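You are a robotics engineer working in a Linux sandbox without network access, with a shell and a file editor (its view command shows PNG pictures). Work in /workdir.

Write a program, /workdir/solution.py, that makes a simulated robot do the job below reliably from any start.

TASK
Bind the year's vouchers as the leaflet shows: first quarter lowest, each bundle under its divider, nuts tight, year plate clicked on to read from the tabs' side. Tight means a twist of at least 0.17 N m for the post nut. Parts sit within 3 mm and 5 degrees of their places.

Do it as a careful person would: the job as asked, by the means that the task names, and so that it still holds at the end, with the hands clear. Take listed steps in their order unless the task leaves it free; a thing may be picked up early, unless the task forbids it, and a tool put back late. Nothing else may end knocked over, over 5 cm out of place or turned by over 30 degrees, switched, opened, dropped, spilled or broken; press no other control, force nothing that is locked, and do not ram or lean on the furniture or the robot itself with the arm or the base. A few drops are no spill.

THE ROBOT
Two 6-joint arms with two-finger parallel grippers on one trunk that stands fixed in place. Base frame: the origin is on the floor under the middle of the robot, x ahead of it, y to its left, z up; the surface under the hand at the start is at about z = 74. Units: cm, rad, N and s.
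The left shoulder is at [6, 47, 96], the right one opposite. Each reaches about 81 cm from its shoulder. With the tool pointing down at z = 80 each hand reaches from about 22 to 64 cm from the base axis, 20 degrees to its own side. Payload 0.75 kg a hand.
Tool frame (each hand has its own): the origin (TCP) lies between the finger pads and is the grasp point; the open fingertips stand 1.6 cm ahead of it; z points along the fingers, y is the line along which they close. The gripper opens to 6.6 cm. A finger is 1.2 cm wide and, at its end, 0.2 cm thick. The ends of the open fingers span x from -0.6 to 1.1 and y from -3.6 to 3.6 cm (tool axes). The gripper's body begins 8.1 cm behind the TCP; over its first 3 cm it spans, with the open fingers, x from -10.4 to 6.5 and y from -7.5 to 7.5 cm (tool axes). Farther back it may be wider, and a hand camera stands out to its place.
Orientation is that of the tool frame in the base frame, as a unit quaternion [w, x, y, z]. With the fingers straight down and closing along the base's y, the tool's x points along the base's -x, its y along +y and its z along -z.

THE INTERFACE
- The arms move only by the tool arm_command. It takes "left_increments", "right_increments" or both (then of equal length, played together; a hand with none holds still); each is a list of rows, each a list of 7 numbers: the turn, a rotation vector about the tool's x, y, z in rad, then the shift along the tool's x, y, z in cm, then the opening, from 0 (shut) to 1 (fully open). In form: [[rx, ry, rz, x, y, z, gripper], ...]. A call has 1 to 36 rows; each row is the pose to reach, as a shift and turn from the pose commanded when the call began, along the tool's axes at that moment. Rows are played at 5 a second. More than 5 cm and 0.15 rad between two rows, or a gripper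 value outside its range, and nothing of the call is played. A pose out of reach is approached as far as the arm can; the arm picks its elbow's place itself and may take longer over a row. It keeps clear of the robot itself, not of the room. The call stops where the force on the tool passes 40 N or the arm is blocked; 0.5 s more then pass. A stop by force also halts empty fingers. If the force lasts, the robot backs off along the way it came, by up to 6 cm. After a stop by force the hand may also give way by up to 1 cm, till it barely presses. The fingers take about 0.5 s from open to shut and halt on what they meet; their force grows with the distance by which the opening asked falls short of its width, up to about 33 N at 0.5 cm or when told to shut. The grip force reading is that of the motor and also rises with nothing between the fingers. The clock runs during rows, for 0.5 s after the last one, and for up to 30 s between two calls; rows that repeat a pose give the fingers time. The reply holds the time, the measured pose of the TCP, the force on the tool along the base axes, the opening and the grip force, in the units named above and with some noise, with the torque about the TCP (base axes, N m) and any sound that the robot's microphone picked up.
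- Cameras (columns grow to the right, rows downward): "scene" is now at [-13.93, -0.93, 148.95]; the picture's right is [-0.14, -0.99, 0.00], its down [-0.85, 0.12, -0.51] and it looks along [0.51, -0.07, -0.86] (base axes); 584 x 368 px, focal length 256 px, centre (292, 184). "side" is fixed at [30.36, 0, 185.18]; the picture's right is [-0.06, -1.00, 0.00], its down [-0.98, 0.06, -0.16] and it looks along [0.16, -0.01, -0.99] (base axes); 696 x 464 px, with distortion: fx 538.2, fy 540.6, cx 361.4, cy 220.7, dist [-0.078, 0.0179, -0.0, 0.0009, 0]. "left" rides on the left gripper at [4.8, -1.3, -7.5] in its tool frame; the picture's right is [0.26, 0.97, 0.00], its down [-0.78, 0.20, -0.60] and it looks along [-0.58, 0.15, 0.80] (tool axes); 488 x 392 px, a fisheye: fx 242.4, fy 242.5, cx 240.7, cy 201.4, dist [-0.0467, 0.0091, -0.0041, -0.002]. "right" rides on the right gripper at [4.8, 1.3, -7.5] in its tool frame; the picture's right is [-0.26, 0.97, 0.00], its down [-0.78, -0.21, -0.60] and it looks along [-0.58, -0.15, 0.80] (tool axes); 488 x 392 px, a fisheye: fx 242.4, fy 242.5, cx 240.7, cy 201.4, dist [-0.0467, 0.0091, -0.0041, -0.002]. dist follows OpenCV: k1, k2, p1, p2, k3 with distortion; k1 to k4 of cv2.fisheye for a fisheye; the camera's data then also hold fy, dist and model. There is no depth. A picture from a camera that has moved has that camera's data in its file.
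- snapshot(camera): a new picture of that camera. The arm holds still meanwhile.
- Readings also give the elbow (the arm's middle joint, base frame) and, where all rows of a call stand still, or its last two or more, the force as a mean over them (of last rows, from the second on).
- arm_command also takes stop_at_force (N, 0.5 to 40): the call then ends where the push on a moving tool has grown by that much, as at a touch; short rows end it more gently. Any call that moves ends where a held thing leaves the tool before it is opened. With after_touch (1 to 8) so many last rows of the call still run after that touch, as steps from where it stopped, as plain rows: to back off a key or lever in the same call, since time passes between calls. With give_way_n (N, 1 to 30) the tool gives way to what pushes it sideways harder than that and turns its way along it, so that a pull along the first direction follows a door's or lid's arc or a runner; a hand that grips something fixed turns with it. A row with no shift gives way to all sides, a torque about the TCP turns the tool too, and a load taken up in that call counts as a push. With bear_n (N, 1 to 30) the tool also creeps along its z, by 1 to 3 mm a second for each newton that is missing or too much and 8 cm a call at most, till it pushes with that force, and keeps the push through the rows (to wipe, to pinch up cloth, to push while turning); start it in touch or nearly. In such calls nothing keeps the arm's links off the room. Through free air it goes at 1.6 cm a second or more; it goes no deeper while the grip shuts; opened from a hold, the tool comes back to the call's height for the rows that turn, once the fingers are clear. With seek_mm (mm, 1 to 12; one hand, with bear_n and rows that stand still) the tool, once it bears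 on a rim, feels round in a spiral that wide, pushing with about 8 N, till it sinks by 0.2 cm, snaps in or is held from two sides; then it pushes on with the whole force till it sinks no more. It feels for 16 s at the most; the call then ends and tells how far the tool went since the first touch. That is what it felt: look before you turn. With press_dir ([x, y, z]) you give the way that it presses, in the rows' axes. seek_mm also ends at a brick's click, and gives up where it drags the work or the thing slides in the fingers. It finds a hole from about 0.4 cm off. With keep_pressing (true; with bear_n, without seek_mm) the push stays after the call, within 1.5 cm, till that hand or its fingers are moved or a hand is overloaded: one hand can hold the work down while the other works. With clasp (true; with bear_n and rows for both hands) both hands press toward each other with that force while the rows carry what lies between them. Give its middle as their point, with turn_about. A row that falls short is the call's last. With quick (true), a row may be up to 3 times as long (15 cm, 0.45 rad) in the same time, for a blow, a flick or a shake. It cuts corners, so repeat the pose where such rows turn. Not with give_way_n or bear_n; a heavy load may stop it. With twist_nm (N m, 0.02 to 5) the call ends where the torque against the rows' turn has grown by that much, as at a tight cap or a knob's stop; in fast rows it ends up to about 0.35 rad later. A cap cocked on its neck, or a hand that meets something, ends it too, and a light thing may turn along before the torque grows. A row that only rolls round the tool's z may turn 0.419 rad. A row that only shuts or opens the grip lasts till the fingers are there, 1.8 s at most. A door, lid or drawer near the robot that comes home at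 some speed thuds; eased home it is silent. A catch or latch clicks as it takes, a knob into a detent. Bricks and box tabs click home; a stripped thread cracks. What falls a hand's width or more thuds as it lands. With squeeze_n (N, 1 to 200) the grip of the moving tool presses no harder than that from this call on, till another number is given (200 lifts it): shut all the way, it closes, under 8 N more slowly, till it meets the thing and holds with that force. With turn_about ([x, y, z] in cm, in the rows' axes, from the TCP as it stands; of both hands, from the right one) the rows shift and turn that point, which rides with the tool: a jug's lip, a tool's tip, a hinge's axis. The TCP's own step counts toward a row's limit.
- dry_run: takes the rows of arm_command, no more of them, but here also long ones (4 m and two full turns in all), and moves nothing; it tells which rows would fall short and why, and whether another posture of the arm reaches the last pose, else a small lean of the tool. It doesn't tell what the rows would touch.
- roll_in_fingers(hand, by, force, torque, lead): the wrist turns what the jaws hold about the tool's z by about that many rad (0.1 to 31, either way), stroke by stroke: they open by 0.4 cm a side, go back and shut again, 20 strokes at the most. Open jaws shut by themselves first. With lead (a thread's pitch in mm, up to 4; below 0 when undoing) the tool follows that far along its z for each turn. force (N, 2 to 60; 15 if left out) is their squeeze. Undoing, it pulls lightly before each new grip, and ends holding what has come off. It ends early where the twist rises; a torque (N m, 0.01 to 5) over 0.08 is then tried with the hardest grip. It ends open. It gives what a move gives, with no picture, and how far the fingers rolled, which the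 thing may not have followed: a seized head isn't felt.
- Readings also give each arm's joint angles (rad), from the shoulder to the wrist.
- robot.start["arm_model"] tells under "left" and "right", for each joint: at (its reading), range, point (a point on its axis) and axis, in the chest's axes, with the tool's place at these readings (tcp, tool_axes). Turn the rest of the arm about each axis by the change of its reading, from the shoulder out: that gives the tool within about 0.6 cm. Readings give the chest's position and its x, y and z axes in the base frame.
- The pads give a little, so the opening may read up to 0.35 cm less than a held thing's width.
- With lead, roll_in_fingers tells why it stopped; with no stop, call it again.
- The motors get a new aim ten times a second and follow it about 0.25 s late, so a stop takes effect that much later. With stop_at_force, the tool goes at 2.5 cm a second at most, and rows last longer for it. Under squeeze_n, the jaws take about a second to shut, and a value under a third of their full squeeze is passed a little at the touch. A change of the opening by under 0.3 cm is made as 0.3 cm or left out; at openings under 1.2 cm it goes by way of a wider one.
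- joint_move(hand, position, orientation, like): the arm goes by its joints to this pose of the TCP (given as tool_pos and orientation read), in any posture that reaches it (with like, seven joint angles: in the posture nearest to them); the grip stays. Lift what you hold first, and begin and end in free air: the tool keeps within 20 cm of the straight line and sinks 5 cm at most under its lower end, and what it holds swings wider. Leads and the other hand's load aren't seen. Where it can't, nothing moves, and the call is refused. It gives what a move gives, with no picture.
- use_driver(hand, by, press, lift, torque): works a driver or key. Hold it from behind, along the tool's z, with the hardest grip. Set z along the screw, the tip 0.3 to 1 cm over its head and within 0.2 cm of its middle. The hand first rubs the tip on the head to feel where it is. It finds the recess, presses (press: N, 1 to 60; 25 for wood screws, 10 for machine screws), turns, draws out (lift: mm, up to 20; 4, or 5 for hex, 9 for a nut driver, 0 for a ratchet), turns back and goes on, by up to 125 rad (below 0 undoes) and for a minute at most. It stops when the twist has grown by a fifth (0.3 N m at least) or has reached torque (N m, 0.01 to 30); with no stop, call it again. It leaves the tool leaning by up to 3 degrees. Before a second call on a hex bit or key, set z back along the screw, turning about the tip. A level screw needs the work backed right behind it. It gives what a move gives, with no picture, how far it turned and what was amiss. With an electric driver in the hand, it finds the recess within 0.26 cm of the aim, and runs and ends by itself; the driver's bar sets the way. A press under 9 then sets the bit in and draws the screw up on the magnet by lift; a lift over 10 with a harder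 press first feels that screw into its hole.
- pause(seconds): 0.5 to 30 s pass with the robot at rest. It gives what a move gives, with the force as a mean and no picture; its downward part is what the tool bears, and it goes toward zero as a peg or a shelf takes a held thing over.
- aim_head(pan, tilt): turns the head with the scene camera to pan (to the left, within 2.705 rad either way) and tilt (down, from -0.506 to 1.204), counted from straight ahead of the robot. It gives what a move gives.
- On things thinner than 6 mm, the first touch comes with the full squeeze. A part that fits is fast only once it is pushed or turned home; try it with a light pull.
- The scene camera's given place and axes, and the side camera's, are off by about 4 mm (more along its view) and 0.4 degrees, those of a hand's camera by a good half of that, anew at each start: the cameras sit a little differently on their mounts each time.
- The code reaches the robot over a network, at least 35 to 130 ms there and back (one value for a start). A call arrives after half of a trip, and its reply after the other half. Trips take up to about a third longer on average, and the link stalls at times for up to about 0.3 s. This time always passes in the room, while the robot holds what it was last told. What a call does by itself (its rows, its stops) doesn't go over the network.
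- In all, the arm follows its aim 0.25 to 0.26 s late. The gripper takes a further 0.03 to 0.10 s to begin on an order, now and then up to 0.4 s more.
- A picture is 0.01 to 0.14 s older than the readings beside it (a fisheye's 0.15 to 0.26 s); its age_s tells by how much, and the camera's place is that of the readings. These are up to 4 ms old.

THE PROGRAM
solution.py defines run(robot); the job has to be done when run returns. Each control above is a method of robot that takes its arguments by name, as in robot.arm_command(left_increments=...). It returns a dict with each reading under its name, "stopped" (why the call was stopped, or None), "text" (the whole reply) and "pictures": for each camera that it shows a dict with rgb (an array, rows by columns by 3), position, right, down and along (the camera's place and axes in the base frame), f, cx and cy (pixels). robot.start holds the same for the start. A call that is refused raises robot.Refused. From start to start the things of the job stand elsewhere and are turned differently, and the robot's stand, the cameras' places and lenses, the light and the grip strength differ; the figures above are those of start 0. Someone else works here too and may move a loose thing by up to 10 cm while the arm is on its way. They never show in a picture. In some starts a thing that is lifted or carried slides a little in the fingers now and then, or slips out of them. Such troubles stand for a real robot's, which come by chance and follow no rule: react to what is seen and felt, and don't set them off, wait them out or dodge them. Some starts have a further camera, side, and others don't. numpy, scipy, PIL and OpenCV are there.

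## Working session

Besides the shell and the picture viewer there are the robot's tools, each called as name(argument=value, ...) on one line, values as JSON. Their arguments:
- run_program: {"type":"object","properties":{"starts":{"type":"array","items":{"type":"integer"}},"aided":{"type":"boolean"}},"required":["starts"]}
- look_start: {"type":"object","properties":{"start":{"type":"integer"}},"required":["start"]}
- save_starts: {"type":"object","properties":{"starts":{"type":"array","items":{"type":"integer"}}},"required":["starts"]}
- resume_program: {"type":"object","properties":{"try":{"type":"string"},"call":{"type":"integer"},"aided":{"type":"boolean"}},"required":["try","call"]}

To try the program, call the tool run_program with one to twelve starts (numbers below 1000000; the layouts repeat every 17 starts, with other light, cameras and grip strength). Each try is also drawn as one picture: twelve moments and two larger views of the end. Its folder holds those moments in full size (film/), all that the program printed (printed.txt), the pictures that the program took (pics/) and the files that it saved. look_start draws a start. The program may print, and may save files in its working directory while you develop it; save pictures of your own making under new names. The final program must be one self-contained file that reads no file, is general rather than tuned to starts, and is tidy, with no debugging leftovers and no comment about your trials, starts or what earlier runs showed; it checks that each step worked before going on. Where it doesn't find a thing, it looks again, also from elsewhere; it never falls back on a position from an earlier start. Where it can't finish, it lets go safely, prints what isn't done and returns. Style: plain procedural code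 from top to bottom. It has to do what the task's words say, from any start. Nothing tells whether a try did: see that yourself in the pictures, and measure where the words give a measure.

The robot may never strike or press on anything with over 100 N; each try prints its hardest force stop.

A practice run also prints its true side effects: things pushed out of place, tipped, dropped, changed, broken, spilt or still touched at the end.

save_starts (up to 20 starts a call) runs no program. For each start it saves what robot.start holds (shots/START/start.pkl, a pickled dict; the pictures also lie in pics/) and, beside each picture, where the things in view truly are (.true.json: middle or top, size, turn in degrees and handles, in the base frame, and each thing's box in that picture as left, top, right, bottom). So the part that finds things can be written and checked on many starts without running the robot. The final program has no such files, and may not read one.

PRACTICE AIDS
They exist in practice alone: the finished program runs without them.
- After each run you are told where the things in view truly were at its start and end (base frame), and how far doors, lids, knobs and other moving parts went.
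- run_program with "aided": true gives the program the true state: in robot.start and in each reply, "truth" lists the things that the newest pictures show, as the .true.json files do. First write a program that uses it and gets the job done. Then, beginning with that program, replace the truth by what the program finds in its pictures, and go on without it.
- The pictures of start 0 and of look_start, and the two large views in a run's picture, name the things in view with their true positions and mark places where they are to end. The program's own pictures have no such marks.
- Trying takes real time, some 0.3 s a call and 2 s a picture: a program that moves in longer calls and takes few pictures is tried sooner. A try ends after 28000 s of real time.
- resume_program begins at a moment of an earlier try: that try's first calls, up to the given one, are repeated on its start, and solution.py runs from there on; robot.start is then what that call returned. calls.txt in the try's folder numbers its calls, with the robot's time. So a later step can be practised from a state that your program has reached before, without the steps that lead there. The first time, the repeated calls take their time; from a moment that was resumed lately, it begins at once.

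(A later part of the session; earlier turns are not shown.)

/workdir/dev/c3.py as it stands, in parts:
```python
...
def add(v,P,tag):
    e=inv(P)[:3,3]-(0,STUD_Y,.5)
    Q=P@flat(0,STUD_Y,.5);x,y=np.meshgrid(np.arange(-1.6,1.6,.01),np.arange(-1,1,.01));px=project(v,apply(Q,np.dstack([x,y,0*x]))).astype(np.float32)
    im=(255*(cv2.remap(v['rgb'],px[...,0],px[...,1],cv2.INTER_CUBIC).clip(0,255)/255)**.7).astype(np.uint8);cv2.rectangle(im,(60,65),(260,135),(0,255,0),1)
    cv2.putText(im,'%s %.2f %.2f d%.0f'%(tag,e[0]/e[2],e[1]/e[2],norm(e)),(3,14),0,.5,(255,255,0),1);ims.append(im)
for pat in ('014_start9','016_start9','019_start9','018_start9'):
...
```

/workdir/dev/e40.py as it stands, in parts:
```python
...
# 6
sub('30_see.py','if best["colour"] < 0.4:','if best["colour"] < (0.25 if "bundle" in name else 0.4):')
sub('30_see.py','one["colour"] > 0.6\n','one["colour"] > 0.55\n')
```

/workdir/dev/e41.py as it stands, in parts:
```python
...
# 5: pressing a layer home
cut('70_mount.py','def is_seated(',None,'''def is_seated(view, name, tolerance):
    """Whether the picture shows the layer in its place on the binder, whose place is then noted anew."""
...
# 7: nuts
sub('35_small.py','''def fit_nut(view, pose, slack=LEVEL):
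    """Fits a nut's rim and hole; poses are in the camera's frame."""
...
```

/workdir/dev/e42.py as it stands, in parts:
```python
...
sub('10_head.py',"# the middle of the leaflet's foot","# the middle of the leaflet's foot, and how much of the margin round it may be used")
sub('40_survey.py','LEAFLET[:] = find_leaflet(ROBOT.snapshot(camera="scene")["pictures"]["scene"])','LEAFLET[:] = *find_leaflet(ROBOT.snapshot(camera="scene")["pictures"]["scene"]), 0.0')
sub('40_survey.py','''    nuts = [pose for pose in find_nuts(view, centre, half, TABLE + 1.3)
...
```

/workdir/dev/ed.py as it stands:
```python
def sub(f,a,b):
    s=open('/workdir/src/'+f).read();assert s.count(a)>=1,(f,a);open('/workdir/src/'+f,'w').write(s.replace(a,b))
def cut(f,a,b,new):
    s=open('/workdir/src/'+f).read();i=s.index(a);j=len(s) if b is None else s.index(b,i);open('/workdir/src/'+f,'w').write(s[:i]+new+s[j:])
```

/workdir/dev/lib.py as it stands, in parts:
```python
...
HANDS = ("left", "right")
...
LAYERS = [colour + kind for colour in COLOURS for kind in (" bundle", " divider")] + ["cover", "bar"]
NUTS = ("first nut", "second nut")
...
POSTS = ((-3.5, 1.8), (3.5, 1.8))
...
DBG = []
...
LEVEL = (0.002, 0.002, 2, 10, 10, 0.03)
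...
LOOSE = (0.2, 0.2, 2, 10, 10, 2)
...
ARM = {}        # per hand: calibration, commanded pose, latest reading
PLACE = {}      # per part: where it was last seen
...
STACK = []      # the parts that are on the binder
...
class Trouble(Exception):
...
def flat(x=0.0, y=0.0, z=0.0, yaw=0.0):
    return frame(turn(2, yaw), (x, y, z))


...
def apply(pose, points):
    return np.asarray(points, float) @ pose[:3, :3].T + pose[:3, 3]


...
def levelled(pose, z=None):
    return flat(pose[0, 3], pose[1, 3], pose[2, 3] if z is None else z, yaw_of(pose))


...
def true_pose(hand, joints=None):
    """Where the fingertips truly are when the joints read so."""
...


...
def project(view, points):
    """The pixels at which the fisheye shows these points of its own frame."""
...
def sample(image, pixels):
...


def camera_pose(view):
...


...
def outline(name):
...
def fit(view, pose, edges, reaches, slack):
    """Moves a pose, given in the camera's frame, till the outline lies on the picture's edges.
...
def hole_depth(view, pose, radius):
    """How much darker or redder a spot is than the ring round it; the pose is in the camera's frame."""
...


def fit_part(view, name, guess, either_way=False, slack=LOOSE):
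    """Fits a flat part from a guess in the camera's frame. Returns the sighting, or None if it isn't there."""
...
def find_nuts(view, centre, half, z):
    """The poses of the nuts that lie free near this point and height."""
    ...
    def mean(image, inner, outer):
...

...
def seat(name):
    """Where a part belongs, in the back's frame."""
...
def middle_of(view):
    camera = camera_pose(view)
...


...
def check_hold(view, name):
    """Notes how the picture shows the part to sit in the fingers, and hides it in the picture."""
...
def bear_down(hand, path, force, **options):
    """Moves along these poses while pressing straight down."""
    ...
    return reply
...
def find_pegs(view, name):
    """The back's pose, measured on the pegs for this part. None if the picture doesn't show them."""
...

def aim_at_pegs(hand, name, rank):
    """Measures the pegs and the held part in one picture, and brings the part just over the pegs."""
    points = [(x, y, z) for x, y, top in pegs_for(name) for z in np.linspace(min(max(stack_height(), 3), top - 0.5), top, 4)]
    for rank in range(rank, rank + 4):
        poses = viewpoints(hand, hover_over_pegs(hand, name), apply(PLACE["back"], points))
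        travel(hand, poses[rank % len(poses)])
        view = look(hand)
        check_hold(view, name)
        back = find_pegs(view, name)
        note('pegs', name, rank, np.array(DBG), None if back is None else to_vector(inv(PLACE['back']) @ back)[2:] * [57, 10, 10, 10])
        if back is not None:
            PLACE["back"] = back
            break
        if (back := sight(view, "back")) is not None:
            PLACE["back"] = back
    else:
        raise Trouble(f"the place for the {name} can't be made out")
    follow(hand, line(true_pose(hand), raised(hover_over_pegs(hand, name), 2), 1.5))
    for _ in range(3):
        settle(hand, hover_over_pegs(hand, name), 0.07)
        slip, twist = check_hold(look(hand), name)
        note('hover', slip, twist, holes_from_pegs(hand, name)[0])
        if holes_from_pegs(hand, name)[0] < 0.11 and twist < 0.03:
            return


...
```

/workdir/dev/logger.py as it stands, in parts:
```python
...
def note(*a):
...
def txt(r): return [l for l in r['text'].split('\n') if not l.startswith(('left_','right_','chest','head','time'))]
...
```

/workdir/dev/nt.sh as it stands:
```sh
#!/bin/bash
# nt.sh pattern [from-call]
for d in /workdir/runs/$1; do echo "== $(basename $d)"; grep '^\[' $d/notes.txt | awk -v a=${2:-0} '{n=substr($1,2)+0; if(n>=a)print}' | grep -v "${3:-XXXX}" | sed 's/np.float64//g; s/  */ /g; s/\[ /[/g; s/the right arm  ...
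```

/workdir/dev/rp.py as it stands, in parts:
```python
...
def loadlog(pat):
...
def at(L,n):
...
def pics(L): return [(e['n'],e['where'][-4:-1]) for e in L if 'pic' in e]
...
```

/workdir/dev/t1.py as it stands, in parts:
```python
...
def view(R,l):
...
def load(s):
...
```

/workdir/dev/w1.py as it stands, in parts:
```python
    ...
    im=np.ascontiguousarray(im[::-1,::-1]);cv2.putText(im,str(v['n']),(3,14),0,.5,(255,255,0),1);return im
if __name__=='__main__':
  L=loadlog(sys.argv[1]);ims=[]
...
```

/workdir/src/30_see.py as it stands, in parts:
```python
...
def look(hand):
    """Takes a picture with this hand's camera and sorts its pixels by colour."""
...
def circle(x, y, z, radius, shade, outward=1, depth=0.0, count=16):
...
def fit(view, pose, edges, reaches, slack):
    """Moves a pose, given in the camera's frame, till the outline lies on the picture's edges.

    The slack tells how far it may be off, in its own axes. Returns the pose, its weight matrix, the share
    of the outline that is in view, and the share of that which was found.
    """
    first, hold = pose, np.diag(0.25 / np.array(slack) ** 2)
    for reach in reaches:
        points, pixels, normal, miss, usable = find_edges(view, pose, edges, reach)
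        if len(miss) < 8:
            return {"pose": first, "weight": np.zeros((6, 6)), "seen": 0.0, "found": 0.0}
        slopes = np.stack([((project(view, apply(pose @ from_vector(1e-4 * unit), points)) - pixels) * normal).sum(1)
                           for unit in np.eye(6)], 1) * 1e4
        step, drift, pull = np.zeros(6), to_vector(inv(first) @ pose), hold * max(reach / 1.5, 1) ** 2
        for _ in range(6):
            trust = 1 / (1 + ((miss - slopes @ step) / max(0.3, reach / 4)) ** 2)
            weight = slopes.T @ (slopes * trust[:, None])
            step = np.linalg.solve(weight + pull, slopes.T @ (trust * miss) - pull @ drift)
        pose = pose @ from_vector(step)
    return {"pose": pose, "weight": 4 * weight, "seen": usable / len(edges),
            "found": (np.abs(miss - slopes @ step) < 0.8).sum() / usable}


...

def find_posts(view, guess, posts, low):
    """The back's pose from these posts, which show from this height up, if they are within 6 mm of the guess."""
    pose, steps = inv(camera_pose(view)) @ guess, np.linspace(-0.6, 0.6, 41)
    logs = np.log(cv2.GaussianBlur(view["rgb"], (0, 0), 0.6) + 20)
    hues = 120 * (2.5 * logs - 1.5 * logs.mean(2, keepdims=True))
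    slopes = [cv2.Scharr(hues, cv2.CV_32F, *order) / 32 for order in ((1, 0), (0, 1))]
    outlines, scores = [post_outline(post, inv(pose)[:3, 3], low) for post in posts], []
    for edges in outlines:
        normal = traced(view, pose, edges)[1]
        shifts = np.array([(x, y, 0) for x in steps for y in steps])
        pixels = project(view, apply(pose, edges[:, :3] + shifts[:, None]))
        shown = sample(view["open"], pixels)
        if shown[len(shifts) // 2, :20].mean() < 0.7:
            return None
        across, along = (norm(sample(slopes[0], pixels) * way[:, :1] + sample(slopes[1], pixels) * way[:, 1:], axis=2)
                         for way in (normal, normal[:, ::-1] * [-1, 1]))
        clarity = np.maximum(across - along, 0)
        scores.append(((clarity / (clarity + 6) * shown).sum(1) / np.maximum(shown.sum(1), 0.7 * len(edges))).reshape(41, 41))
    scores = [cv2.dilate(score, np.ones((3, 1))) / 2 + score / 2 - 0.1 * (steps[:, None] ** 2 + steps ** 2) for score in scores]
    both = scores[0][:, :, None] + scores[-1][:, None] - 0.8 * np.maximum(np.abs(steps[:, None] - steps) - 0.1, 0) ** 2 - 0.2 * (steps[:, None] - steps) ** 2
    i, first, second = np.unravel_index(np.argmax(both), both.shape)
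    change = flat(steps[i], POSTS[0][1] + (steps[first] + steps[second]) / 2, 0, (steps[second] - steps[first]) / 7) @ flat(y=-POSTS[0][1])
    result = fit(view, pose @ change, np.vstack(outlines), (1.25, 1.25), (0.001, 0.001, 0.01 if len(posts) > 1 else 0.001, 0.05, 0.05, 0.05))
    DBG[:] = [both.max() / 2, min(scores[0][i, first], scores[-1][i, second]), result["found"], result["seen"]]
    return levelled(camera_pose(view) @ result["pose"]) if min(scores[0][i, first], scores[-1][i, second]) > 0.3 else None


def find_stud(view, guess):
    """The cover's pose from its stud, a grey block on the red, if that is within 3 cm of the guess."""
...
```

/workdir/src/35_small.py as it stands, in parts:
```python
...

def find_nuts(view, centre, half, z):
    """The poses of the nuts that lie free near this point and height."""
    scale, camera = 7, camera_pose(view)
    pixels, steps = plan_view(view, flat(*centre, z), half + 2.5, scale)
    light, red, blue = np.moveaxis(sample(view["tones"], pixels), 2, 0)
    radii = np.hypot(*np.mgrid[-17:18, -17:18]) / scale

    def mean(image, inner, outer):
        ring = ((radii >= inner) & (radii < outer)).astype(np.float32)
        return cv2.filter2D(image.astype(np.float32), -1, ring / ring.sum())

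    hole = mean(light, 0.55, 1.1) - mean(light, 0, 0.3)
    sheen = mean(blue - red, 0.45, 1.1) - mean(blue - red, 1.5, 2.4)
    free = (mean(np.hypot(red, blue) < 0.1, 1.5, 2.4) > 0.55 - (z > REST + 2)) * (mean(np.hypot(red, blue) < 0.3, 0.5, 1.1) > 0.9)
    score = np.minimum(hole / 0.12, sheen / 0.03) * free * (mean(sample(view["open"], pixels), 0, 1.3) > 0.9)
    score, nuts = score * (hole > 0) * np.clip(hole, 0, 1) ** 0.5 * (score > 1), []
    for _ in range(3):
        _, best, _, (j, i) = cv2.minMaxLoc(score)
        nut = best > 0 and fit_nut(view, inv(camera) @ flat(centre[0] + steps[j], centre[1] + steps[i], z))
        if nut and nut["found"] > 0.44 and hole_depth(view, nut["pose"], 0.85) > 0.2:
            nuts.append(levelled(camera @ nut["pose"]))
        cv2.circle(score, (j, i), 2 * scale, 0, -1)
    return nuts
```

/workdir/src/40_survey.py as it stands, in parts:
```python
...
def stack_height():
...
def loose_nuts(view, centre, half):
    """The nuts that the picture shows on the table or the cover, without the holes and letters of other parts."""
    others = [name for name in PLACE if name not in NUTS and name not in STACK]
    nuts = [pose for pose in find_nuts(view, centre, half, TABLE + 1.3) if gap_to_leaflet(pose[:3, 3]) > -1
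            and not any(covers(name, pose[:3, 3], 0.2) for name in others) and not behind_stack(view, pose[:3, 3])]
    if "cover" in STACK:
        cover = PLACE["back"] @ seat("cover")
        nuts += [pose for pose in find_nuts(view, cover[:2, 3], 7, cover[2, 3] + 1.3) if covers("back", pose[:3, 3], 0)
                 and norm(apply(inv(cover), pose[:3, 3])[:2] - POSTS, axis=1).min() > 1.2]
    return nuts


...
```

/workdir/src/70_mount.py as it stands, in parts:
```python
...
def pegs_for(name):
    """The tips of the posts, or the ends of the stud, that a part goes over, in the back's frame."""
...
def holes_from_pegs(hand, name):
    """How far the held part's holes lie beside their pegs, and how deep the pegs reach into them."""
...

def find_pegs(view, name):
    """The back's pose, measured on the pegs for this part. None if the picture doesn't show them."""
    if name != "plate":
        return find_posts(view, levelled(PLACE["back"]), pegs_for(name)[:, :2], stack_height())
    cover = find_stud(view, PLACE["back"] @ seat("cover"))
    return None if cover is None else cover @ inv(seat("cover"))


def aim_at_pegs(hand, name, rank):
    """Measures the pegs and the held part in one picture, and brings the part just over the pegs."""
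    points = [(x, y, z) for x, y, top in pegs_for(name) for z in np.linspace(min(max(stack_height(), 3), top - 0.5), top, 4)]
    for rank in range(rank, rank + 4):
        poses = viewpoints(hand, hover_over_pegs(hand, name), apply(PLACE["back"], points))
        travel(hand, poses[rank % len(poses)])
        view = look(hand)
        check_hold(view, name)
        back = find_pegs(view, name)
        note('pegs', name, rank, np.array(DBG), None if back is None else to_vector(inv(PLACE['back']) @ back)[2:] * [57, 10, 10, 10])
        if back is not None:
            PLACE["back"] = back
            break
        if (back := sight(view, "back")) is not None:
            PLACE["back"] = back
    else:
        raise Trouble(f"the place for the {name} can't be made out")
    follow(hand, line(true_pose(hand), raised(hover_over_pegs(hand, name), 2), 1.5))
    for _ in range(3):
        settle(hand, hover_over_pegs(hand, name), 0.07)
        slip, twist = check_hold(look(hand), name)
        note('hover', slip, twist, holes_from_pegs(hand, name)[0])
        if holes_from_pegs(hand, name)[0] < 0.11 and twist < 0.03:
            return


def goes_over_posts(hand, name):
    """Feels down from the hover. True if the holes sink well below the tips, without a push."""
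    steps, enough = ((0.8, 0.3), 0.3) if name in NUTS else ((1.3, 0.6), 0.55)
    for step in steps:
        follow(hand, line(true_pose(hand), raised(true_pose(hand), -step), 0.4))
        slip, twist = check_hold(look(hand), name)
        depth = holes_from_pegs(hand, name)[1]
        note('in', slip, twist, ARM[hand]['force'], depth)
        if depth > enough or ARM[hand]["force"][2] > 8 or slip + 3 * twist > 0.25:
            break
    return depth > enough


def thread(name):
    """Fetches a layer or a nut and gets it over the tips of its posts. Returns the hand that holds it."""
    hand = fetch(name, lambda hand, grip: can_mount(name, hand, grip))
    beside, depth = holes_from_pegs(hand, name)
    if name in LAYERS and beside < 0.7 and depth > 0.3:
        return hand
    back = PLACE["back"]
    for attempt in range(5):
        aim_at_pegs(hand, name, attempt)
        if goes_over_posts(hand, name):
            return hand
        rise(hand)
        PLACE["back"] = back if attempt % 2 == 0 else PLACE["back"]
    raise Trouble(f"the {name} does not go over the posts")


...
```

View /workdir/pics/a.png

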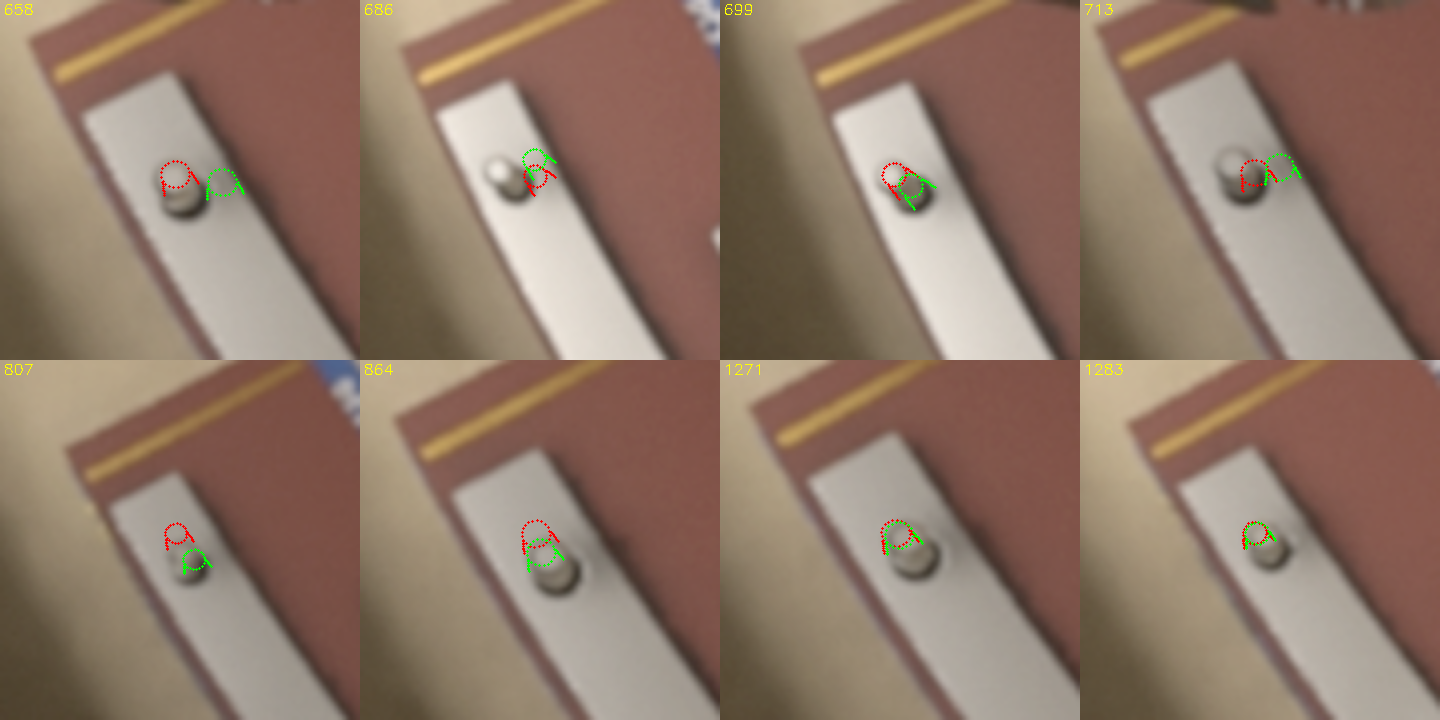

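```bash
cd /workdir/dev && cat > w2.py <<'EOF'
from rp import *
import glob
def barfit(v,name):
    cam=camera_pose(v);guess=levelled(PLACE['back'])@seat('bar')
    r=fit(v,inv(cam)@guess,outline('bar'),(10,6,4,3,2.5,1.5,1.25),(0.002,0.002,0.1,1,1,0.05))
    c=fit(v,inv(cam)@guess@inv(seat('bar'))@seat('cover'),outline('cover'),(10,6,4,3,2.5,1.5,1.25),(0.002,0.002,0.1,1,1,0.05))
    p=POSTS[NUTS.index(name)]
    return r,apply(cam@r['pose']@inv(seat('bar')),(*p,7.8)),c,apply(cam@c['pose']@inv(seat('cover')),(*p,7.8))
for d in sorted(glob.glob('/workdir/runs/03[12]_*')):
    pat=d.split('/')[-1];L=loadlog(pat);P=pics(L);rows=[]
    for i,(n,w) in enumerate(P):
        if w[-1]!='aim_at_pegs' or P[i-1][1][-1]=='aim_at_pegs': continue
        e=next(e for e in L if e['n']==n);a,p,s,*x=pickle.loads(e['state']);h=e['args']['camera']
        if a[h].get('load') not in NUTS: continue
        v=at(L,n);name=a[h]['load']
        try: check_hold(v,name)
        except Trouble: continue
        r,pb,c,pc=barfit(v,name);b=find_pegs(v,name);pp=apply(b,(*POSTS[NUTS.index(name)],7.8)) if b is not None else pb*np.nan
        rows.append((n,name[0],r['found'],r['seen'],pb,10*(pc-pb)[:2],c['found'],10*(pp-pb)[:2]))
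    for x in rows[:9] if '27' not in pat else rows[:16]: print(pat[-2:],x[0],x[1],'%.2f %.2f'%x[2:4],x[4],'cov',x[5].round(1),'%.2f'%x[6],'post',x[7].round(1))
EOF
python3 w2.py
```

```text
21 539 f 1.00 0.72 [26.11 -4.54 82.35] cov [0.8 1.3] 0.94 post [0.  0.8]
24 437 f 1.00 0.79 [27.68 -4.95 82.23] cov [-1.1  0. ] 0.96 post [-0.1 -0.3]
24 797 s 1.00 0.57 [29.14  2.54 82.2 ] cov [-0.7  0.5] 0.92 post [-0.4  0.2]
32 945 f 1.00 0.97 [24.85  0.74 82.13] cov [ 0.2 -0. ] 0.98 post [-0.5 -0.6]
32 958 f 1.00 1.00 [24.86  0.74 82.16] cov [0.3 0.2] 0.95 post [-0.5 -0.3]
32 1233 s 0.89 1.00 [24.74  7.23 82.13] cov [0.1 0.3] 0.87 post [ 5.7 -2.1]
32 1264 s 0.88 1.00 [24.73  7.27 82.14] cov [-0.   0.2] 0.71 post [ 6.6 -2.4]
32 1278 s 0.90 1.00 [24.75  7.26 82.11] cov [0.  0.1] 0.72 post [ 7.  -2.5]
32 1298 s 0.89 1.00 [24.76  7.24 82.13] cov [-0.   0.4] 0.87 post [-4.7 -4. ]
32 1309 s 0.87 0.86 [24.75  7.25 82.15] cov [0.3 0.7] 0.97 post [-1.  -0.5]
35 499 f 1.00 0.71 [25.88  0.7  82.19] cov [ 2.6 -0.4] 0.77 post [ 0.3 -0.1]
35 646 s 0.86 1.00 [25.94  7.74 82.14] cov [0.3 0.1] 0.91 post [-5.5 -2.9]
35 664 s 1.00 0.72 [26.03  7.75 82.18] cov [-0.1 -0.2] 0.97 post [-6.4 -2.2]
35 682 s 0.88 0.96 [25.91  7.77 82.15] cov [1.8 0. ] 0.70 post [-4.1 -6.2]
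35 698 s 0.84 0.96 [25.87  7.82 82.15] cov [2.  0.5] 0.62 post [-0.9  1.1]
35 712 s 0.91 0.99 [25.97  7.83 82.12] cov [0.5 0.2] 0.90 post [-1.1  0.6]
39 658 f 1.00 0.90 [26.03 -3.96 82.26] cov [ 2.2 -0.3] 0.84 post [ 0.7 -0.6]
39 795 s 1.00 0.59 [26.9   2.87 82.29] cov [0.9 0.2] 0.97 post [0.5 0.1]
51 537 f 1.00 0.82 [24.78 -5.18 82.34] cov [ 0.3 -0.9] 1.00 post [-0.5 -0.7]
51 676 s 1.00 0.54 [24.78  1.98 82.31] cov [ 0.1 -0.6] 0.90 post [-0.5  0.1]
19 554 f 1.00 0.76 [26.06 -5.06 82.26] cov [-0.3 -0.9] 0.92 post [ 0.1 -1. ]
19 737 s 1.00 0.53 [26.17  2.3  82.23] cov [-0.5 -0.2] 0.98 post [-0.2  0.1]
25 579 f 1.00 0.86 [24.67 -5.36 82.25] cov [1.4 0.6] 0.76 post [0.7 0.3]
25 747 s 1.00 0.53 [24.64  1.9  82.22] cov [1.4 1.5] 0.75 post [0.4 0.7]
27 499 f 1.00 0.81 [25.92 -1.98 82.34] cov [1.6 0.2] 0.56 post [ 0.1 -0.7]
27 511 f 1.00 1.00 [25.95 -2.   82.29] cov [1.8 0.2] 0.54 post [-0.1 -0.6]
27 658 s 0.95 0.77 [26.22  5.1  82.31] cov [0.2 0.9] 0.98 post [ 5.2 -3. ]
27 673 s 0.87 0.84 [26.23  5.18 82.3 ] cov [-0.2  0.4] 0.78 post [ 5.1 -3.7]
27 686 s 0.86 0.84 [26.23  5.11 82.3 ] cov [0.3 0.8] 0.64 post [ 6.3 -0.2]
27 699 s 0.87 0.83 [26.21  5.16 82.29] cov [0.4 1. ] 0.59 post [ 1.9 -2.2]
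27 713 s 0.88 0.83 [26.23  5.12 82.31] cov [0.2 1.3] 0.95 post [ 5.2 -2.7]
27 762 s 0.96 0.75 [26.22  5.13 82.32] cov [0.2 0.7] 0.99 post [-1.2  1.9]
27 775 s 0.90 0.80 [26.27  5.14 82.3 ] cov [0.1 0.5] 0.96 post [5.  1.3]
27 793 s 0.84 0.90 [26.23  5.16 82.3 ] cov [0.1 0.8] 0.93 post [ 5.4 -3.3]
27 807 s 0.86 0.87 [26.23  5.14 82.29] cov [-0.   0.5] 0.93 post [ 0.7 -1.5]
27 818 s 1.00 0.65 [26.23  5.17 82.3 ] cov [0.2 0.6] 1.00 post [ 5.2 -3.2]
27 864 s 0.95 0.74 [26.23  5.17 82.31] cov [0.2 0.7] 0.99 post [-1.   1.8]
27 876 s 0.89 0.81 [26.23  5.15 82.3 ] cov [0.  0.4] 0.95 post [-1.1  1.8]
27 890 s 1.00 0.60 [26.21  5.18 82.3 ] cov [0.2 0.8] 0.71 post [-4.3 -4.3]
27 905 s 0.87 0.94 [26.25  5.16 82.27] cov [0.1 0.7] 0.88 post [-5.6 -2. ]
28 553 f 1.00 0.98 [27.61 -4.69 82.26] cov [0.8 0.1] 0.58 post [-0.  -0.7]
28 756 s 1.00 0.63 [27.74  2.9  82.25] cov [0.4 0.2] 0.97 post [-0.2  0.7]
29 638 f 1.00 0.96 [26.35  0.91 82.22] cov [-0.6 -0.3] 0.99 post [0.1 0.4]
33 473 f 1.00 0.84 [27.41 -6.54 82.24] cov [ 2.1 -1. ] 0.68 post [ 0.4 -1.1]
33 620 s 1.00 0.54 [27.03  0.92 82.25] cov [ 1.1 -0.2] 0.97 post [0.4 0.2]
```

```bash
cd /workdir/dev && cat > w3.py <<'EOF'
# gathers nut candidates from logged pictures, with labels
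from rp import *
import glob
out=[]
for d in sorted(glob.glob('/workdir/runs/03[12]_*')):
    pat=d.split('/')[-1];L=loadlog(pat);P=pics(L);E={e['n']:e for e in L};k=0
    for n,w in P:
        if E[n]['args']['camera']=='scene' or w[-1] not in('survey','locate','confirm_place'): continue
        k+=1
        if w[-1]=='locate' and k%2: continue
        v=at(L,n);cam=camera_pose(v)
        if w[-1]=='survey':
            e=next(E[m] for m,ww in P if ww[-1]!='survey');a,p,s,*x=pickle.loads(e['state'])
            for h in HANDS: ARM[h]['errors']=a[h]['errors'];ARM[h]['mount']=a[h]['mount']
            cam=camera_pose(v)
        tn=[t for t in E[n]['reply'].get('truth',[]) if 'nut' in t['name']]
        got=[];old=lib.fit_nut
        def spy(view,pose,slack=LEVEL):
            r=old(view,pose,slack);got.append(r);return r
        lib.fit_nut=spy
        find_nuts(v,middle_of(v),18,75.3)
        if 'cover' in STACK:
            c=PLACE['back']@seat('cover');find_nuts(v,c[:2,3],7,c[2,3]+1.3)
        lib.fit_nut=old
        small={k_:v[k_] for k_ in('hand','picture','joints','gap','rgb','open','tones','n')}
        for r in got:
            if r['found']<.3: continue
            P0=cam@r['pose'];dist=[norm(np.array(t['centre'])+(0,0,.65)-P0[:3,3]) for t in tn if t['tilt']<10 or t['tilt']>170]
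            lab=min(dist,default=9)<1.6
            g=np.arange(-24,25)/10;x,y=np.meshgrid(g,g);px=project(v,apply(r['pose'],np.dstack([x,y,0*x])))
            out.append(dict(run=pat[-2:],n=n,lab=lab,found=r['found'],seen=r['seen'],hole=hole_depth(v,r['pose'],.85),pos=P0[:3,3],eye=inv(r['pose'])[:3,3],
                rgb=sample(v['rgb'],px),tones=sample(v['tones'],px),open=sample(v['open'],px),stack=len(STACK)))
    print(pat,len(out),flush=True)
pickle.dump(out,open('nutc.pkl','wb'))
EOF
time python3 w3.py | tail -2; python3 - <<'EOF'
from rp import *
o=pickle.load(open('nutc.pkl','rb'))
acc=[c for c in o if c['found']>.44 and c['hole']>.2]
print(len(o),sum(c['lab'] for c in o),len(acc),sum(c['lab'] for c in acc))
F=[c for c in acc if not c['lab']];T=[c for c in o if c['lab']]
rng=np.random.default_rng(0)
def im(c): 
    i=cv2.resize((255*(c['rgb']/255)**.7).astype(np.uint8),None,fx=1.5,fy=1.5);cv2.putText(i,'%.2f'%c['found'],(1,10),0,.35,(255,255,0),1);return i
sv('a',[im(F[i]) for i in rng.permutation(len(F))[:80]]+[im(T[i]) for i in rng.permutation(len(T))[:80]],20)
EOF
```

```text
032_start29 1460
032_start33 1540
1540 284 758 274
real	1m39.657s
user	1m36.587s
sys	0m1.962s
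```

View /workdir/pics/a.png

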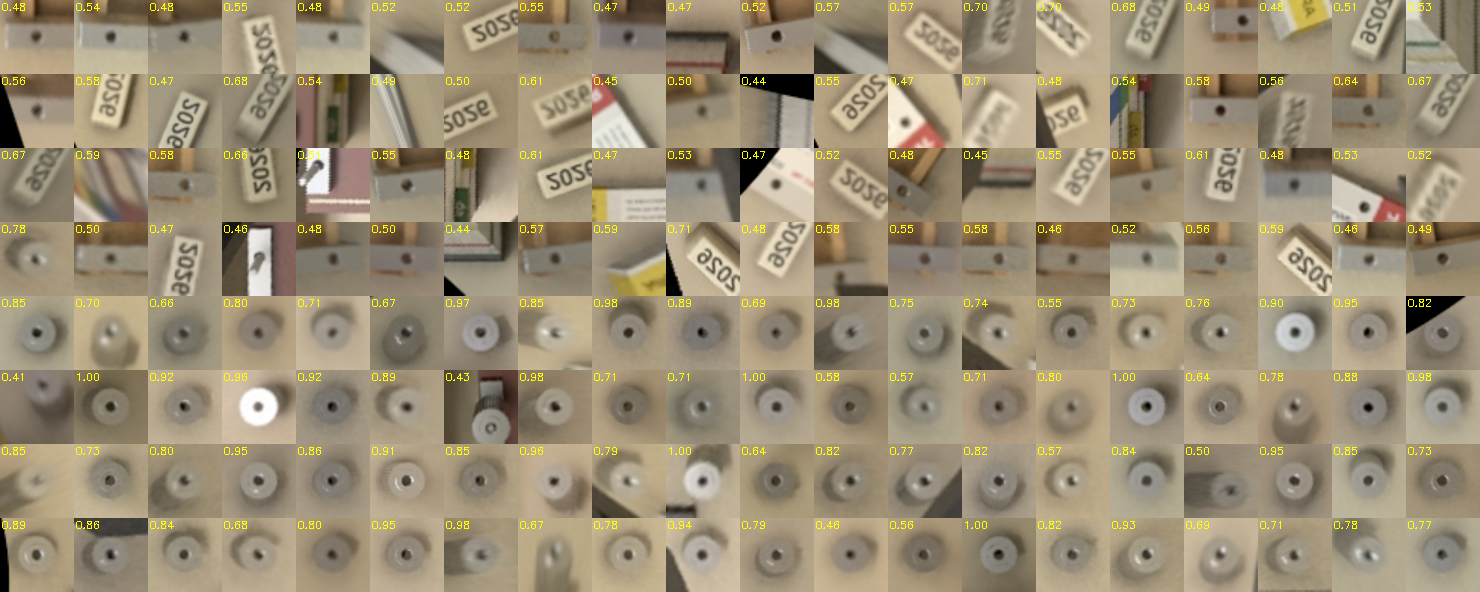

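```bash
cd /workdir/dev && cat > w4.py <<'EOF'
from rp import *
o=[c for c in pickle.load(open('nutc.pkl','rb')) if c['hole']>.12]
a=np.arange(24)*np.pi/12
def pol(im,rs): return sample(im,np.array([np.c_[24+10*r*np.cos(a),24+10*r*np.sin(a)] for r in rs]))
for c in o:
    f=pol(c['tones'],(.7,.85,1.0));out=pol(c['tones'],(1.6,1.8,2.0));sh=lambda t:t[...,2]-t[...,1]
    op=pol(c['open'],(1.6,1.8,2.0)).min(0)>.5
    face=sh(f).mean(0);ring=sh(out).mean(0)
    k=np.median(face)-np.median(ring)
    c['f']=dict(found=c['found'],hole=c['hole'],std=f[...,0].std(),k=k,even=sh(f).mean(0).std(),h2=np.abs((face*np.exp(2j*a)).mean()),o2=np.abs((ring*np.exp(2j*a)).mean())/max(k,.01),
      low=np.percentile(face-ring,15),slant=norm(c['eye'][:2])/c['eye'][2],dist=norm(c['eye']),l2=np.abs((f[...,0].mean(0)*np.exp(2j*a)).mean()))
T=[c for c in o if c['lab']];F=[c for c in o if not c['lab']]
if __name__=='__main__':
  for k in T[0]['f']:
    print(k.ljust(6),np.percentile([c['f'][k] for c in T],[0,2,5,50,95,98,100]).round(3).tolist(),np.percentile([c['f'][k] for c in F],[0,2,10,50,90,100]).round(3).tolist())
  def test(name,g):
    print(name,sum(g(c['f']) for c in T),len(T),sum(g(c['f']) for c in F),len(F),'near',sum(g(c['f']) for c in T if c['f']['dist']<26),sum(c['f']['dist']<26 for c in T))
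    return [c for c in F if g(c['f'])],[c for c in T if not g(c['f'])]
  test('old',lambda f:f['found']>.44 and f['hole']>.2)
  for s in (.08,.1,.13):
    for o2 in (.12,.16,.2): test((s,o2),lambda f:f['found']>.44 and f['hole']>.2 and f['std']<s and f['o2']<o2)
  fp,fn=test('x',lambda f:f['found']>.44 and f['hole']>.2 and f['std']<.1 and f['o2']<.2)
  def im(c): 
    i=cv2.resize((255*(c['rgb']/255)**.7).astype(np.uint8),None,fx=1.5,fy=1.5);cv2.putText(i,'%.2f %.2f'%(c['f']['std'],c['f']['o2']),(1,10),0,.35,(255,0,0) if not c['lab'] else (0,0,255),1);cv2.putText(i,'%.2f %d'%(c['found'],c['f']['dist']),(1,70),0,.35,(255,255,0),1);return i
  sv('a',[im(c) for c in fp[:60]+fn[:60]],20)
EOF
python3 w4.py
```

```text
found  [0.359, 0.504, 0.572, 0.795, 1.0, 1.0, 1.0] [0.3, 0.304, 0.326, 0.452, 0.6, 0.902]
hole   [0.131, 0.227, 0.333, 0.983, 1.533, 1.833, 2.608] [0.121, 0.144, 0.204, 0.477, 1.051, 3.105]
std    [0.006, 0.015, 0.018, 0.043, 0.09, 0.106, 0.302] [0.014, 0.056, 0.094, 0.226, 0.378, 0.888]
k      [0.014, 0.075, 0.082, 0.144, 0.234, 0.269, 0.402] [-0.106, -0.031, -0.002, 0.058, 0.144, 0.751]
even   [0.001, 0.005, 0.008, 0.017, 0.033, 0.036, 0.117] [0.003, 0.011, 0.017, 0.072, 0.14, 0.545]
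h2     [0.0, 0.0, 0.001, 0.004, 0.011, 0.016, 0.036] [0.0, 0.001, 0.003, 0.019, 0.062, 0.149]
o2     [0.003, 0.008, 0.012, 0.041, 0.117, 0.201, 1.966] [0.007, 0.049, 0.143, 0.659, 7.038, 21.616]
low    [-0.087, 0.014, 0.065, 0.134, 0.215, 0.244, 0.296] [-0.635, -0.14, -0.052, -0.004, 0.028, 0.232]
slant  [0.012, 0.133, 0.221, 0.578, 1.66, 2.095, 3.565] [0.017, 0.159, 0.315, 0.797, 2.171, 12.276]
dist   [11.245, 11.978, 12.279, 23.004, 32.847, 35.827, 38.403] [8.593, 12.507, 16.301, 24.157, 34.211, 68.011]
l2     [0.0, 0.001, 0.002, 0.011, 0.031, 0.038, 0.147] [0.001, 0.005, 0.017, 0.055, 0.149, 0.318]
old 274 282 484 995 near 182 185
(0.08, 0.12) 248 282 17 995 near 168 185
(0.08, 0.16) 253 282 18 995 near 170 185
(0.08, 0.2) 253 282 18 995 near 170 185
(0.1, 0.12) 261 282 17 995 near 176 185
(0.1, 0.16) 266 282 18 995 near 178 185
(0.1, 0.2) 267 282 18 995 near 179 185
(0.13, 0.12) 265 282 18 995 near 177 185
(0.13, 0.16) 270 282 19 995 near 179 185
(0.13, 0.2) 271 282 23 995 near 180 185
x 267 282 18 995 near 179 185
```

View /workdir/pics/a.png

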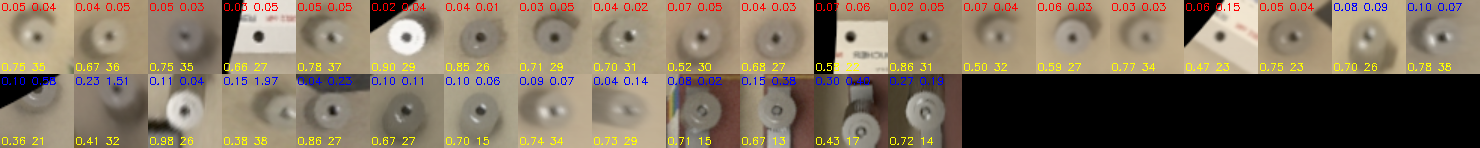

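```bash
cd /workdir/dev && cat > w5.py <<'EOF'
from w4 import *
for c in o:
    f=pol(c['tones'],(.7,.85,1.0));out=pol(c['tones'],(1.6,1.8,2.0));sh=lambda t:t[...,2]-t[...,1]
    d=sh(f).mean(0)-sh(out).mean(0)
    c['f'].update({'p%d'%p:np.percentile(d,p) for p in (10,20,25,30)});c['f']['op']=pol(c['open'],(1.6,)).mean()
    c['f']['opp']=np.maximum(d[:12],d[12:]).min()
far=lambda c:c['f']['dist']>28.5
for name,g in [('p10',lambda f:f['p10']>.03),('p20',lambda f:f['p20']>.04),('p25',lambda f:f['p25']>.05),('p30',lambda f:f['p30']>.05),('opp.04',lambda f:f['opp']>.04),('opp.05',lambda f:f['opp']>.05),('opp.06',lambda f:f['opp']>.06)]:
  for s in (.12,.15):
    h=lambda c:c['found']>.44 and c['hole']>.2 and c['f']['std']<s and g(c['f'])
    print(name,s,sum(h(c) for c in T),len(T),sum(h(c) for c in F if not far(c)),sum(h(c) for c in F if far(c)))
h=lambda c:c['found']>.44 and c['hole']>.2 and c['f']['std']<.14 and c['f']['opp']>.05
def im(c): 
    i=cv2.resize((255*(c['rgb']/255)**.7).astype(np.uint8),None,fx=1.5,fy=1.5);cv2.putText(i,'%.2f %.2f'%(c['f']['std'],c['f']['opp']),(1,10),0,.35,(255,0,0) if not c['lab'] else (0,0,255),1);cv2.putText(i,'%.2f %d'%(c['found'],c['f']['dist']),(1,70),0,.35,(255,255,0),1);return i
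sv('a',[im(c) for c in F if h(c)]+[im(c) for c in T if not h(c)],20)
EOF
python3 w5.py
```

```text
p10 0.12 269 282 5 12
p10 0.15 269 282 8 16
p20 0.12 270 282 5 16
p20 0.15 271 282 17 23
p25 0.12 271 282 4 14
p25 0.15 272 282 17 24
p30 0.12 271 282 5 18
p30 0.15 272 282 26 29
opp.04 0.12 272 282 9 19
opp.04 0.15 273 282 17 28
opp.05 0.12 272 282 8 15
opp.05 0.15 273 282 15 21
opp.06 0.12 272 282 8 12
opp.06 0.15 273 282 9 17
```

View /workdir/pics/a.png

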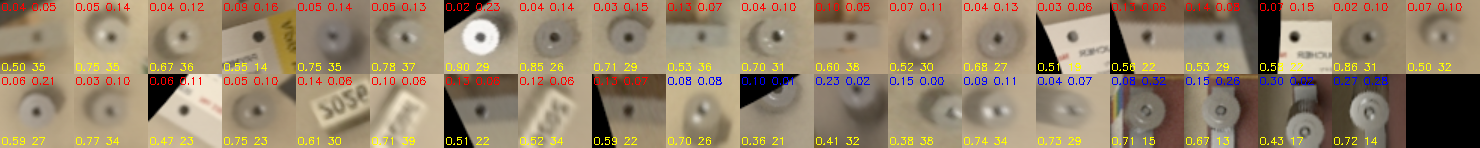

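```bash
cd /workdir/dev && cat > e43.py <<'EOF'
from ed import *
sub('35_small.py','''def find_nuts(''','''def has_nut_face(view, pose):
    """Whether there is an even disc, greyer all round than what lies beside it, with a dark hole."""
    rings = project(view, apply(pose, [circle(0, 0, 0, radius, "metal", count=24)[:, :3] for radius in (0.7, 0.85, 1.0, 1.6, 1.8, 2.0)]))
    light, red, blue = np.moveaxis(sample(view["tones"], rings), 2, 0)
    sheen = ((blue - red)[:3].mean(0) - (blue - red)[3:].mean(0)) * sample(view["open"], rings)[3]
    return light[:3].std() < 0.12 and np.percentile(sheen, 25) > 0.05 and hole_depth(view, pose, 0.85) > 0.2


def find_nuts(''')
sub('35_small.py','nut["found"] > 0.44 and hole_depth(view, nut["pose"], 0.85) > 0.2:','nut["found"] > 0.44 and has_nut_face(view, nut["pose"]):')
sub('35_small.py','''    for _ in range(3):
        _, best''','''    for _ in range(6):
        _, best''')
sub('40_survey.py','''                 and norm(apply(inv(cover), pose[:3, 3])[:2] - POSTS, axis=1).min() > 1.2]''','''                 and (norm(apply(inv(cover), pose[:3, 3])[:2] - POSTS, axis=1) > [2.2 if name in STACK else 1.2 for name in NUTS]).all()]''')
# the post for a nut, from the bar
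sub('30_see.py','''def find_posts(view, guess, posts, low):
    """The back's pose from these posts, which show from this height up, if they are within 6 mm of the guess."""
    pose, steps = inv(camera_pose(view)) @ guess, np.linspace(-0.6, 0.6, 41)''','''def find_posts(view, guess, posts, low, leeway=0.6):
    """The back's pose from these posts, which show from this height up, if they are within the leeway of the guess."""
    pose, steps = inv(camera_pose(view)) @ guess, np.linspace(-leeway, leeway, 41)''')
cut('70_mount.py','def find_pegs(','def aim_at_pegs(','''def find_pegs(view, name):
    """The back's pose, measured on the pegs for this part. None if the picture doesn't show them."""
    back, posts = levelled(PLACE["back"]), pegs_for(name)[:, :2]
    if name in LAYERS:
        return find_posts(view, back, posts, stack_height())
    if name == "plate":
        cover = find_stud(view, back @ seat("cover"))
        return None if cover is None else cover @ inv(seat("cover"))
    bar = fit(view, inv(camera_pose(view)) @ back @ seat("bar"), outline("bar"), (10, 6, 4, 3, 2.5, 1.5, 1.25), (0.002, 0.002, 0.1, 1, 1, 0.05))
    if bar["found"] < 0.75 or bar["seen"] < 0.4:
        return None
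    back = levelled(camera_pose(view) @ bar["pose"] @ inv(seat("bar")))
    finer = find_posts(view, back, posts, stack_height(), 0.09)
    return back if finer is None else flat(*np.clip((finer - back)[:2, 3] / 2, -0.05, 0.05)) @ back


''')
sub('70_mount.py','''    for rank in range(rank, rank + 4):''','''    points += [(1.55 * x, y + side, stack_height()) for x, y, _ in pegs_for(name) for side in (-0.8, 0.8) if name in NUTS]
    for rank in range(rank, rank + 4):''')
sub('70_mount.py','''def goes_over_posts(hand, name):
    """Feels down from the hover. True if the holes sink well below the tips, without a push."""
''','''def goes_over_posts(hand, name, seek):
    """Feels down from the hover. True if the holes sink well below the tips, without a push.

    A nut that sits on the post's tip may then seek for it in a spiral.
    """
''')
sub('70_mount.py','''            break
    return depth > enough
''','''            break
    if seek and depth < enough:
        reply = bear_down(hand, [true_pose(hand)] * 3, 8, seek_mm=3)
        check_hold(look(hand), name)
        depth = holes_from_pegs(hand, name)[1]
        note('sought', txt(reply), ARM[hand]['force'], depth)
    return depth > enough
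''')
sub('70_mount.py','if goes_over_posts(hand, name):','if goes_over_posts(hand, name, name in NUTS and attempt > 0):')
EOF
python3 e43.py; cd ..; python3 build.py lib; cd dev; ./nt.sh '032*' | grep "seated\|==" | awk '{print}' | sed 's/seated //' | cut -c1-80 | grep -v "bundle" | head -80
```

```text
== 032_start19
[107] red divider None
[142] red divider [0. 0. -0.15 0.71 -0.11 3.96]
[158] red divider [-0.94 -2.83 0.14 -0.18 1.2 5.58]
[175] red divider [0. 0. 0.19 0.17 1.31 5.04]
[242] yellow divider [0. 0. 0.01 0.93 0.49 1.4 ]
[305] green divider [0. 0. 1.29 1.3 -0.23 0.34]
[320] green divider None
[329] green divider [-3.32 2.61 -1.12 0.55 1.08 1.18]
[341] green divider [0. 0. -1.04 -0.93 0.76 1.13]
[403] blue divider [0. 0. 0.16 -0.66 0.18 0.39]
[431] cover [0. 0. 0.31 -0.13 0.02 0.6 ]
[537] bar [0. 0. -0.07 0.6 -0.17 0.53]
== 032_start25
[140] red divider [0. 0. -0.1 1.01 0.78 2.83]
[155] red divider [0. 0. 0.36 0.17 0.31 2.74]
[247] yellow divider [0. 0. 0.12 1.52 -0.32 0.95]
[310] green divider [0. 0. 1.3 1.58 0.65 0.29]
[359] blue divider None
[393] blue divider [0. 0. -0.33 -0.6 0.46 0.42]
[423] cover [0. 0. -0.27 -0.36 -0.52 0.93]
[544] bar None
[552] bar [0. 0. 0.3 -2.57 0.8 7.93]
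[563] bar [0. 0. -0.08 -1.72 0.6 0.47]
== 032_start27
[145] red divider [0. 0. 0.09 -0.82 -0.91 -1.08]
[222] yellow divider [0. 0. 0.49 0.66 0.32 0.97]
[307] green divider [0. 0. 0.19 0.43 0.8 -0.03]
[374] blue divider [0. 0. -0.14 -0.26 0.51 0.82]
[404] cover None
[410] cover [-1.85 -2.37 0.74 0.77 1.39 1.26]
[423] cover [0. 0. 0.24 2.4 -0.4 0.34]
[436] cover [0. 0. 0.02 -0.14 0.01 0.39]
[479] bar [0. 0. -0.42 0.51 0.11 0.06]
== 032_start28
[127] red divider [0. 0. -0.02 0.6 0.12 2.57]
[146] red divider [0. 0. 0.38 -0.04 1.34 3.76]
[164] red divider [0. 0. 0.36 -0.11 1.39 3.75]
[249] yellow divider [0. 0. -0. -0.36 0.27 1.45]
[370] green divider [0. 0. 1.54 1.72 0.11 0.71]
[441] blue divider [0. 0. 0.37 0.3 -0.29 1.6 ]
[478] cover [0. 0. -0.21 -0.17 0.87 1.27]
[535] bar [0. 0. -0. 0.74 0.03 0.51]
== 032_start29
[142] red divider [0. 0. 0.08 0.35 1.36 0.6 ]
[212] yellow divider [0. 0. 0.2 -0.31 0.76 0.67]
[286] green divider [0. 0. 0.1 0.63 0.15 -0.08]
[365] blue divider [14.48 0.37 -0.1 0.87 0.58 8.19]
[377] blue divider [0. 0. 0.36 0.13 1.2 1.43]
[407] cover [0. 0. 0.18 -0.97 -0.04 0.7 ]
[550] bar None
[591] bar [0. 0. -0.1 -0.66 0.22 0.43]
== 032_start33
[142] red divider [0. 0. -0.05 -0.79 0.07 -0.33]
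[203] yellow divider [0. 0. -0.09 -0.05 1.04 2.47]
[291] green divider [0. 0. -0.81 -0.08 0.25 1.08]
[306] green divider [0. 0. -0.21 0.71 -0.21 1.35]
[392] blue divider [0. 0. 0.27 0.22 0.92 1.01]
[426] cover [0. 0. -0.46 -1.25 -0.51 0.43]
[456] bar [0. 0. 0.02 0.44 0.86 0.38]
```

```bash
cd /workdir/dev && cat > w6.py <<'EOF'
from rp import *
ims=[]
for a in sys.argv[1:]:
    pat,n,name=a.split(':');L=loadlog(pat);v=at(L,int(n));cam=camera_pose(v)
    g=PLACE['back']@seat(name) if name not in PLACE or 'seat' in sys.argv[0]+'seat' and PLACE[name][0,3]<35 else PLACE[name]
    old=lib.fit;log=[]
    def spy(*a): r=old(*a);log.append(r);return r
    lib.fit=spy;s=fit_part(v,name,inv(cam)@g,name!='bar',LEVEL if name=='bar' else LOOSE);lib.fit=old
    t=v['truth'].get(name)
    print(a,s is not None,[(round(r['found'],2),round(r['seen'],2)) for r in log],DBG[:],t and (t['centre'],t['yaw'],t['tilt']),'g',g[:3,3],'fit',(cam@log[-1]['pose'])[:3,3])
    im=(255*(v['rgb']/255)**.7*(.6+.4*v['open'][...,None])).astype(np.uint8)
    for q in project(v,apply(log[-1]['pose'],outline(name)[:,:3])): cv2.circle(im,tuple(np.round(q).astype(int)),0,(0,255,0),-1)
    im=np.ascontiguousarray(im[::-1,::-1]);cv2.putText(im,n,(3,14),0,.5,(255,255,0),1);ims.append(im)
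sv('a',ims,3)
EOF
python3 w6.py '032_start19:320:green divider' '032_start27:404:cover' '032_start25:544:bar' '032_start19:142:red divider' '032_start19:51:red divider' '032_start29:418:bar' | sed 's/np.float..//g'
```

```text
032_start19:320:green divider False [((0.67), (1.0)), ((0.7), (1.0)), ((0.67), (1.0)), ((0.7), (1.0)), ((0.55), (1.0)), ((0.7), (1.0)), ((0.58), (1.0)), ((0.7), (1.0))] [(1.3453912), (1.9909134e-10)] ([28.9, -1.5, 78.5], 91.0, 0) g [27.9  -1.47 78.49] fit [27.81 -1.55 78.73]
032_start27:404:cover False [((0.87), (0.9)), ((0.85), (0.91)), ((0.77), (0.91)), ((0.77), (0.91))] [(1.9999956), (1.756307)] ([27.6, 1.0, 80.5], 89.0, 0) g [27.8   1.4  80.43] fit [27.77  1.33 80.58]
032_start25:544:bar False [((0.42), (1.0)), ((0.43), (1.0))] [(1.9999956), (1.756307)] ([24.8, -2.1, 81.4], 90.0, 0) g [24.76 -1.68 80.9 ] fit [24.75 -1.85 80.96]
032_start19:142:red divider True [((0.59), (1.0)), ((0.88), (1.0)), ((0.8), (1.0)), ((0.87), (1.0)), ((0.65), (1.0)), ((0.88), (1.0)), ((0.75), (1.0))] [(0.846155), (1.114265e-08), (5.605776e-09), (1.0195725e-16)] ([28.9, -1.3, 75.7], 89.0, 0) g [27.9  -1.27 75.71] fit [27.88 -1.15 76.04]
032_start19:51:red divider False [(0.0, 0.0), (0.0, 0.0), (0.0, 0.0), (0.0, 0.0)] [(4.988495e-20), (6.3905253e-20)] ([42.5, 36.2, 75.3], 178.0, 0) g [42.81  7.82 75.67] fit [42.81  7.82 75.67]
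032_start29:418:bar True [((0.83), (1.0)), ((0.83), (1.0))] [(4.988495e-20), (6.3905253e-20)] ([63.8, 53.6, 75.4], -179.0, 0) g [63.68 53.94 74.55] fit [63.44 53.83 74.56]
```

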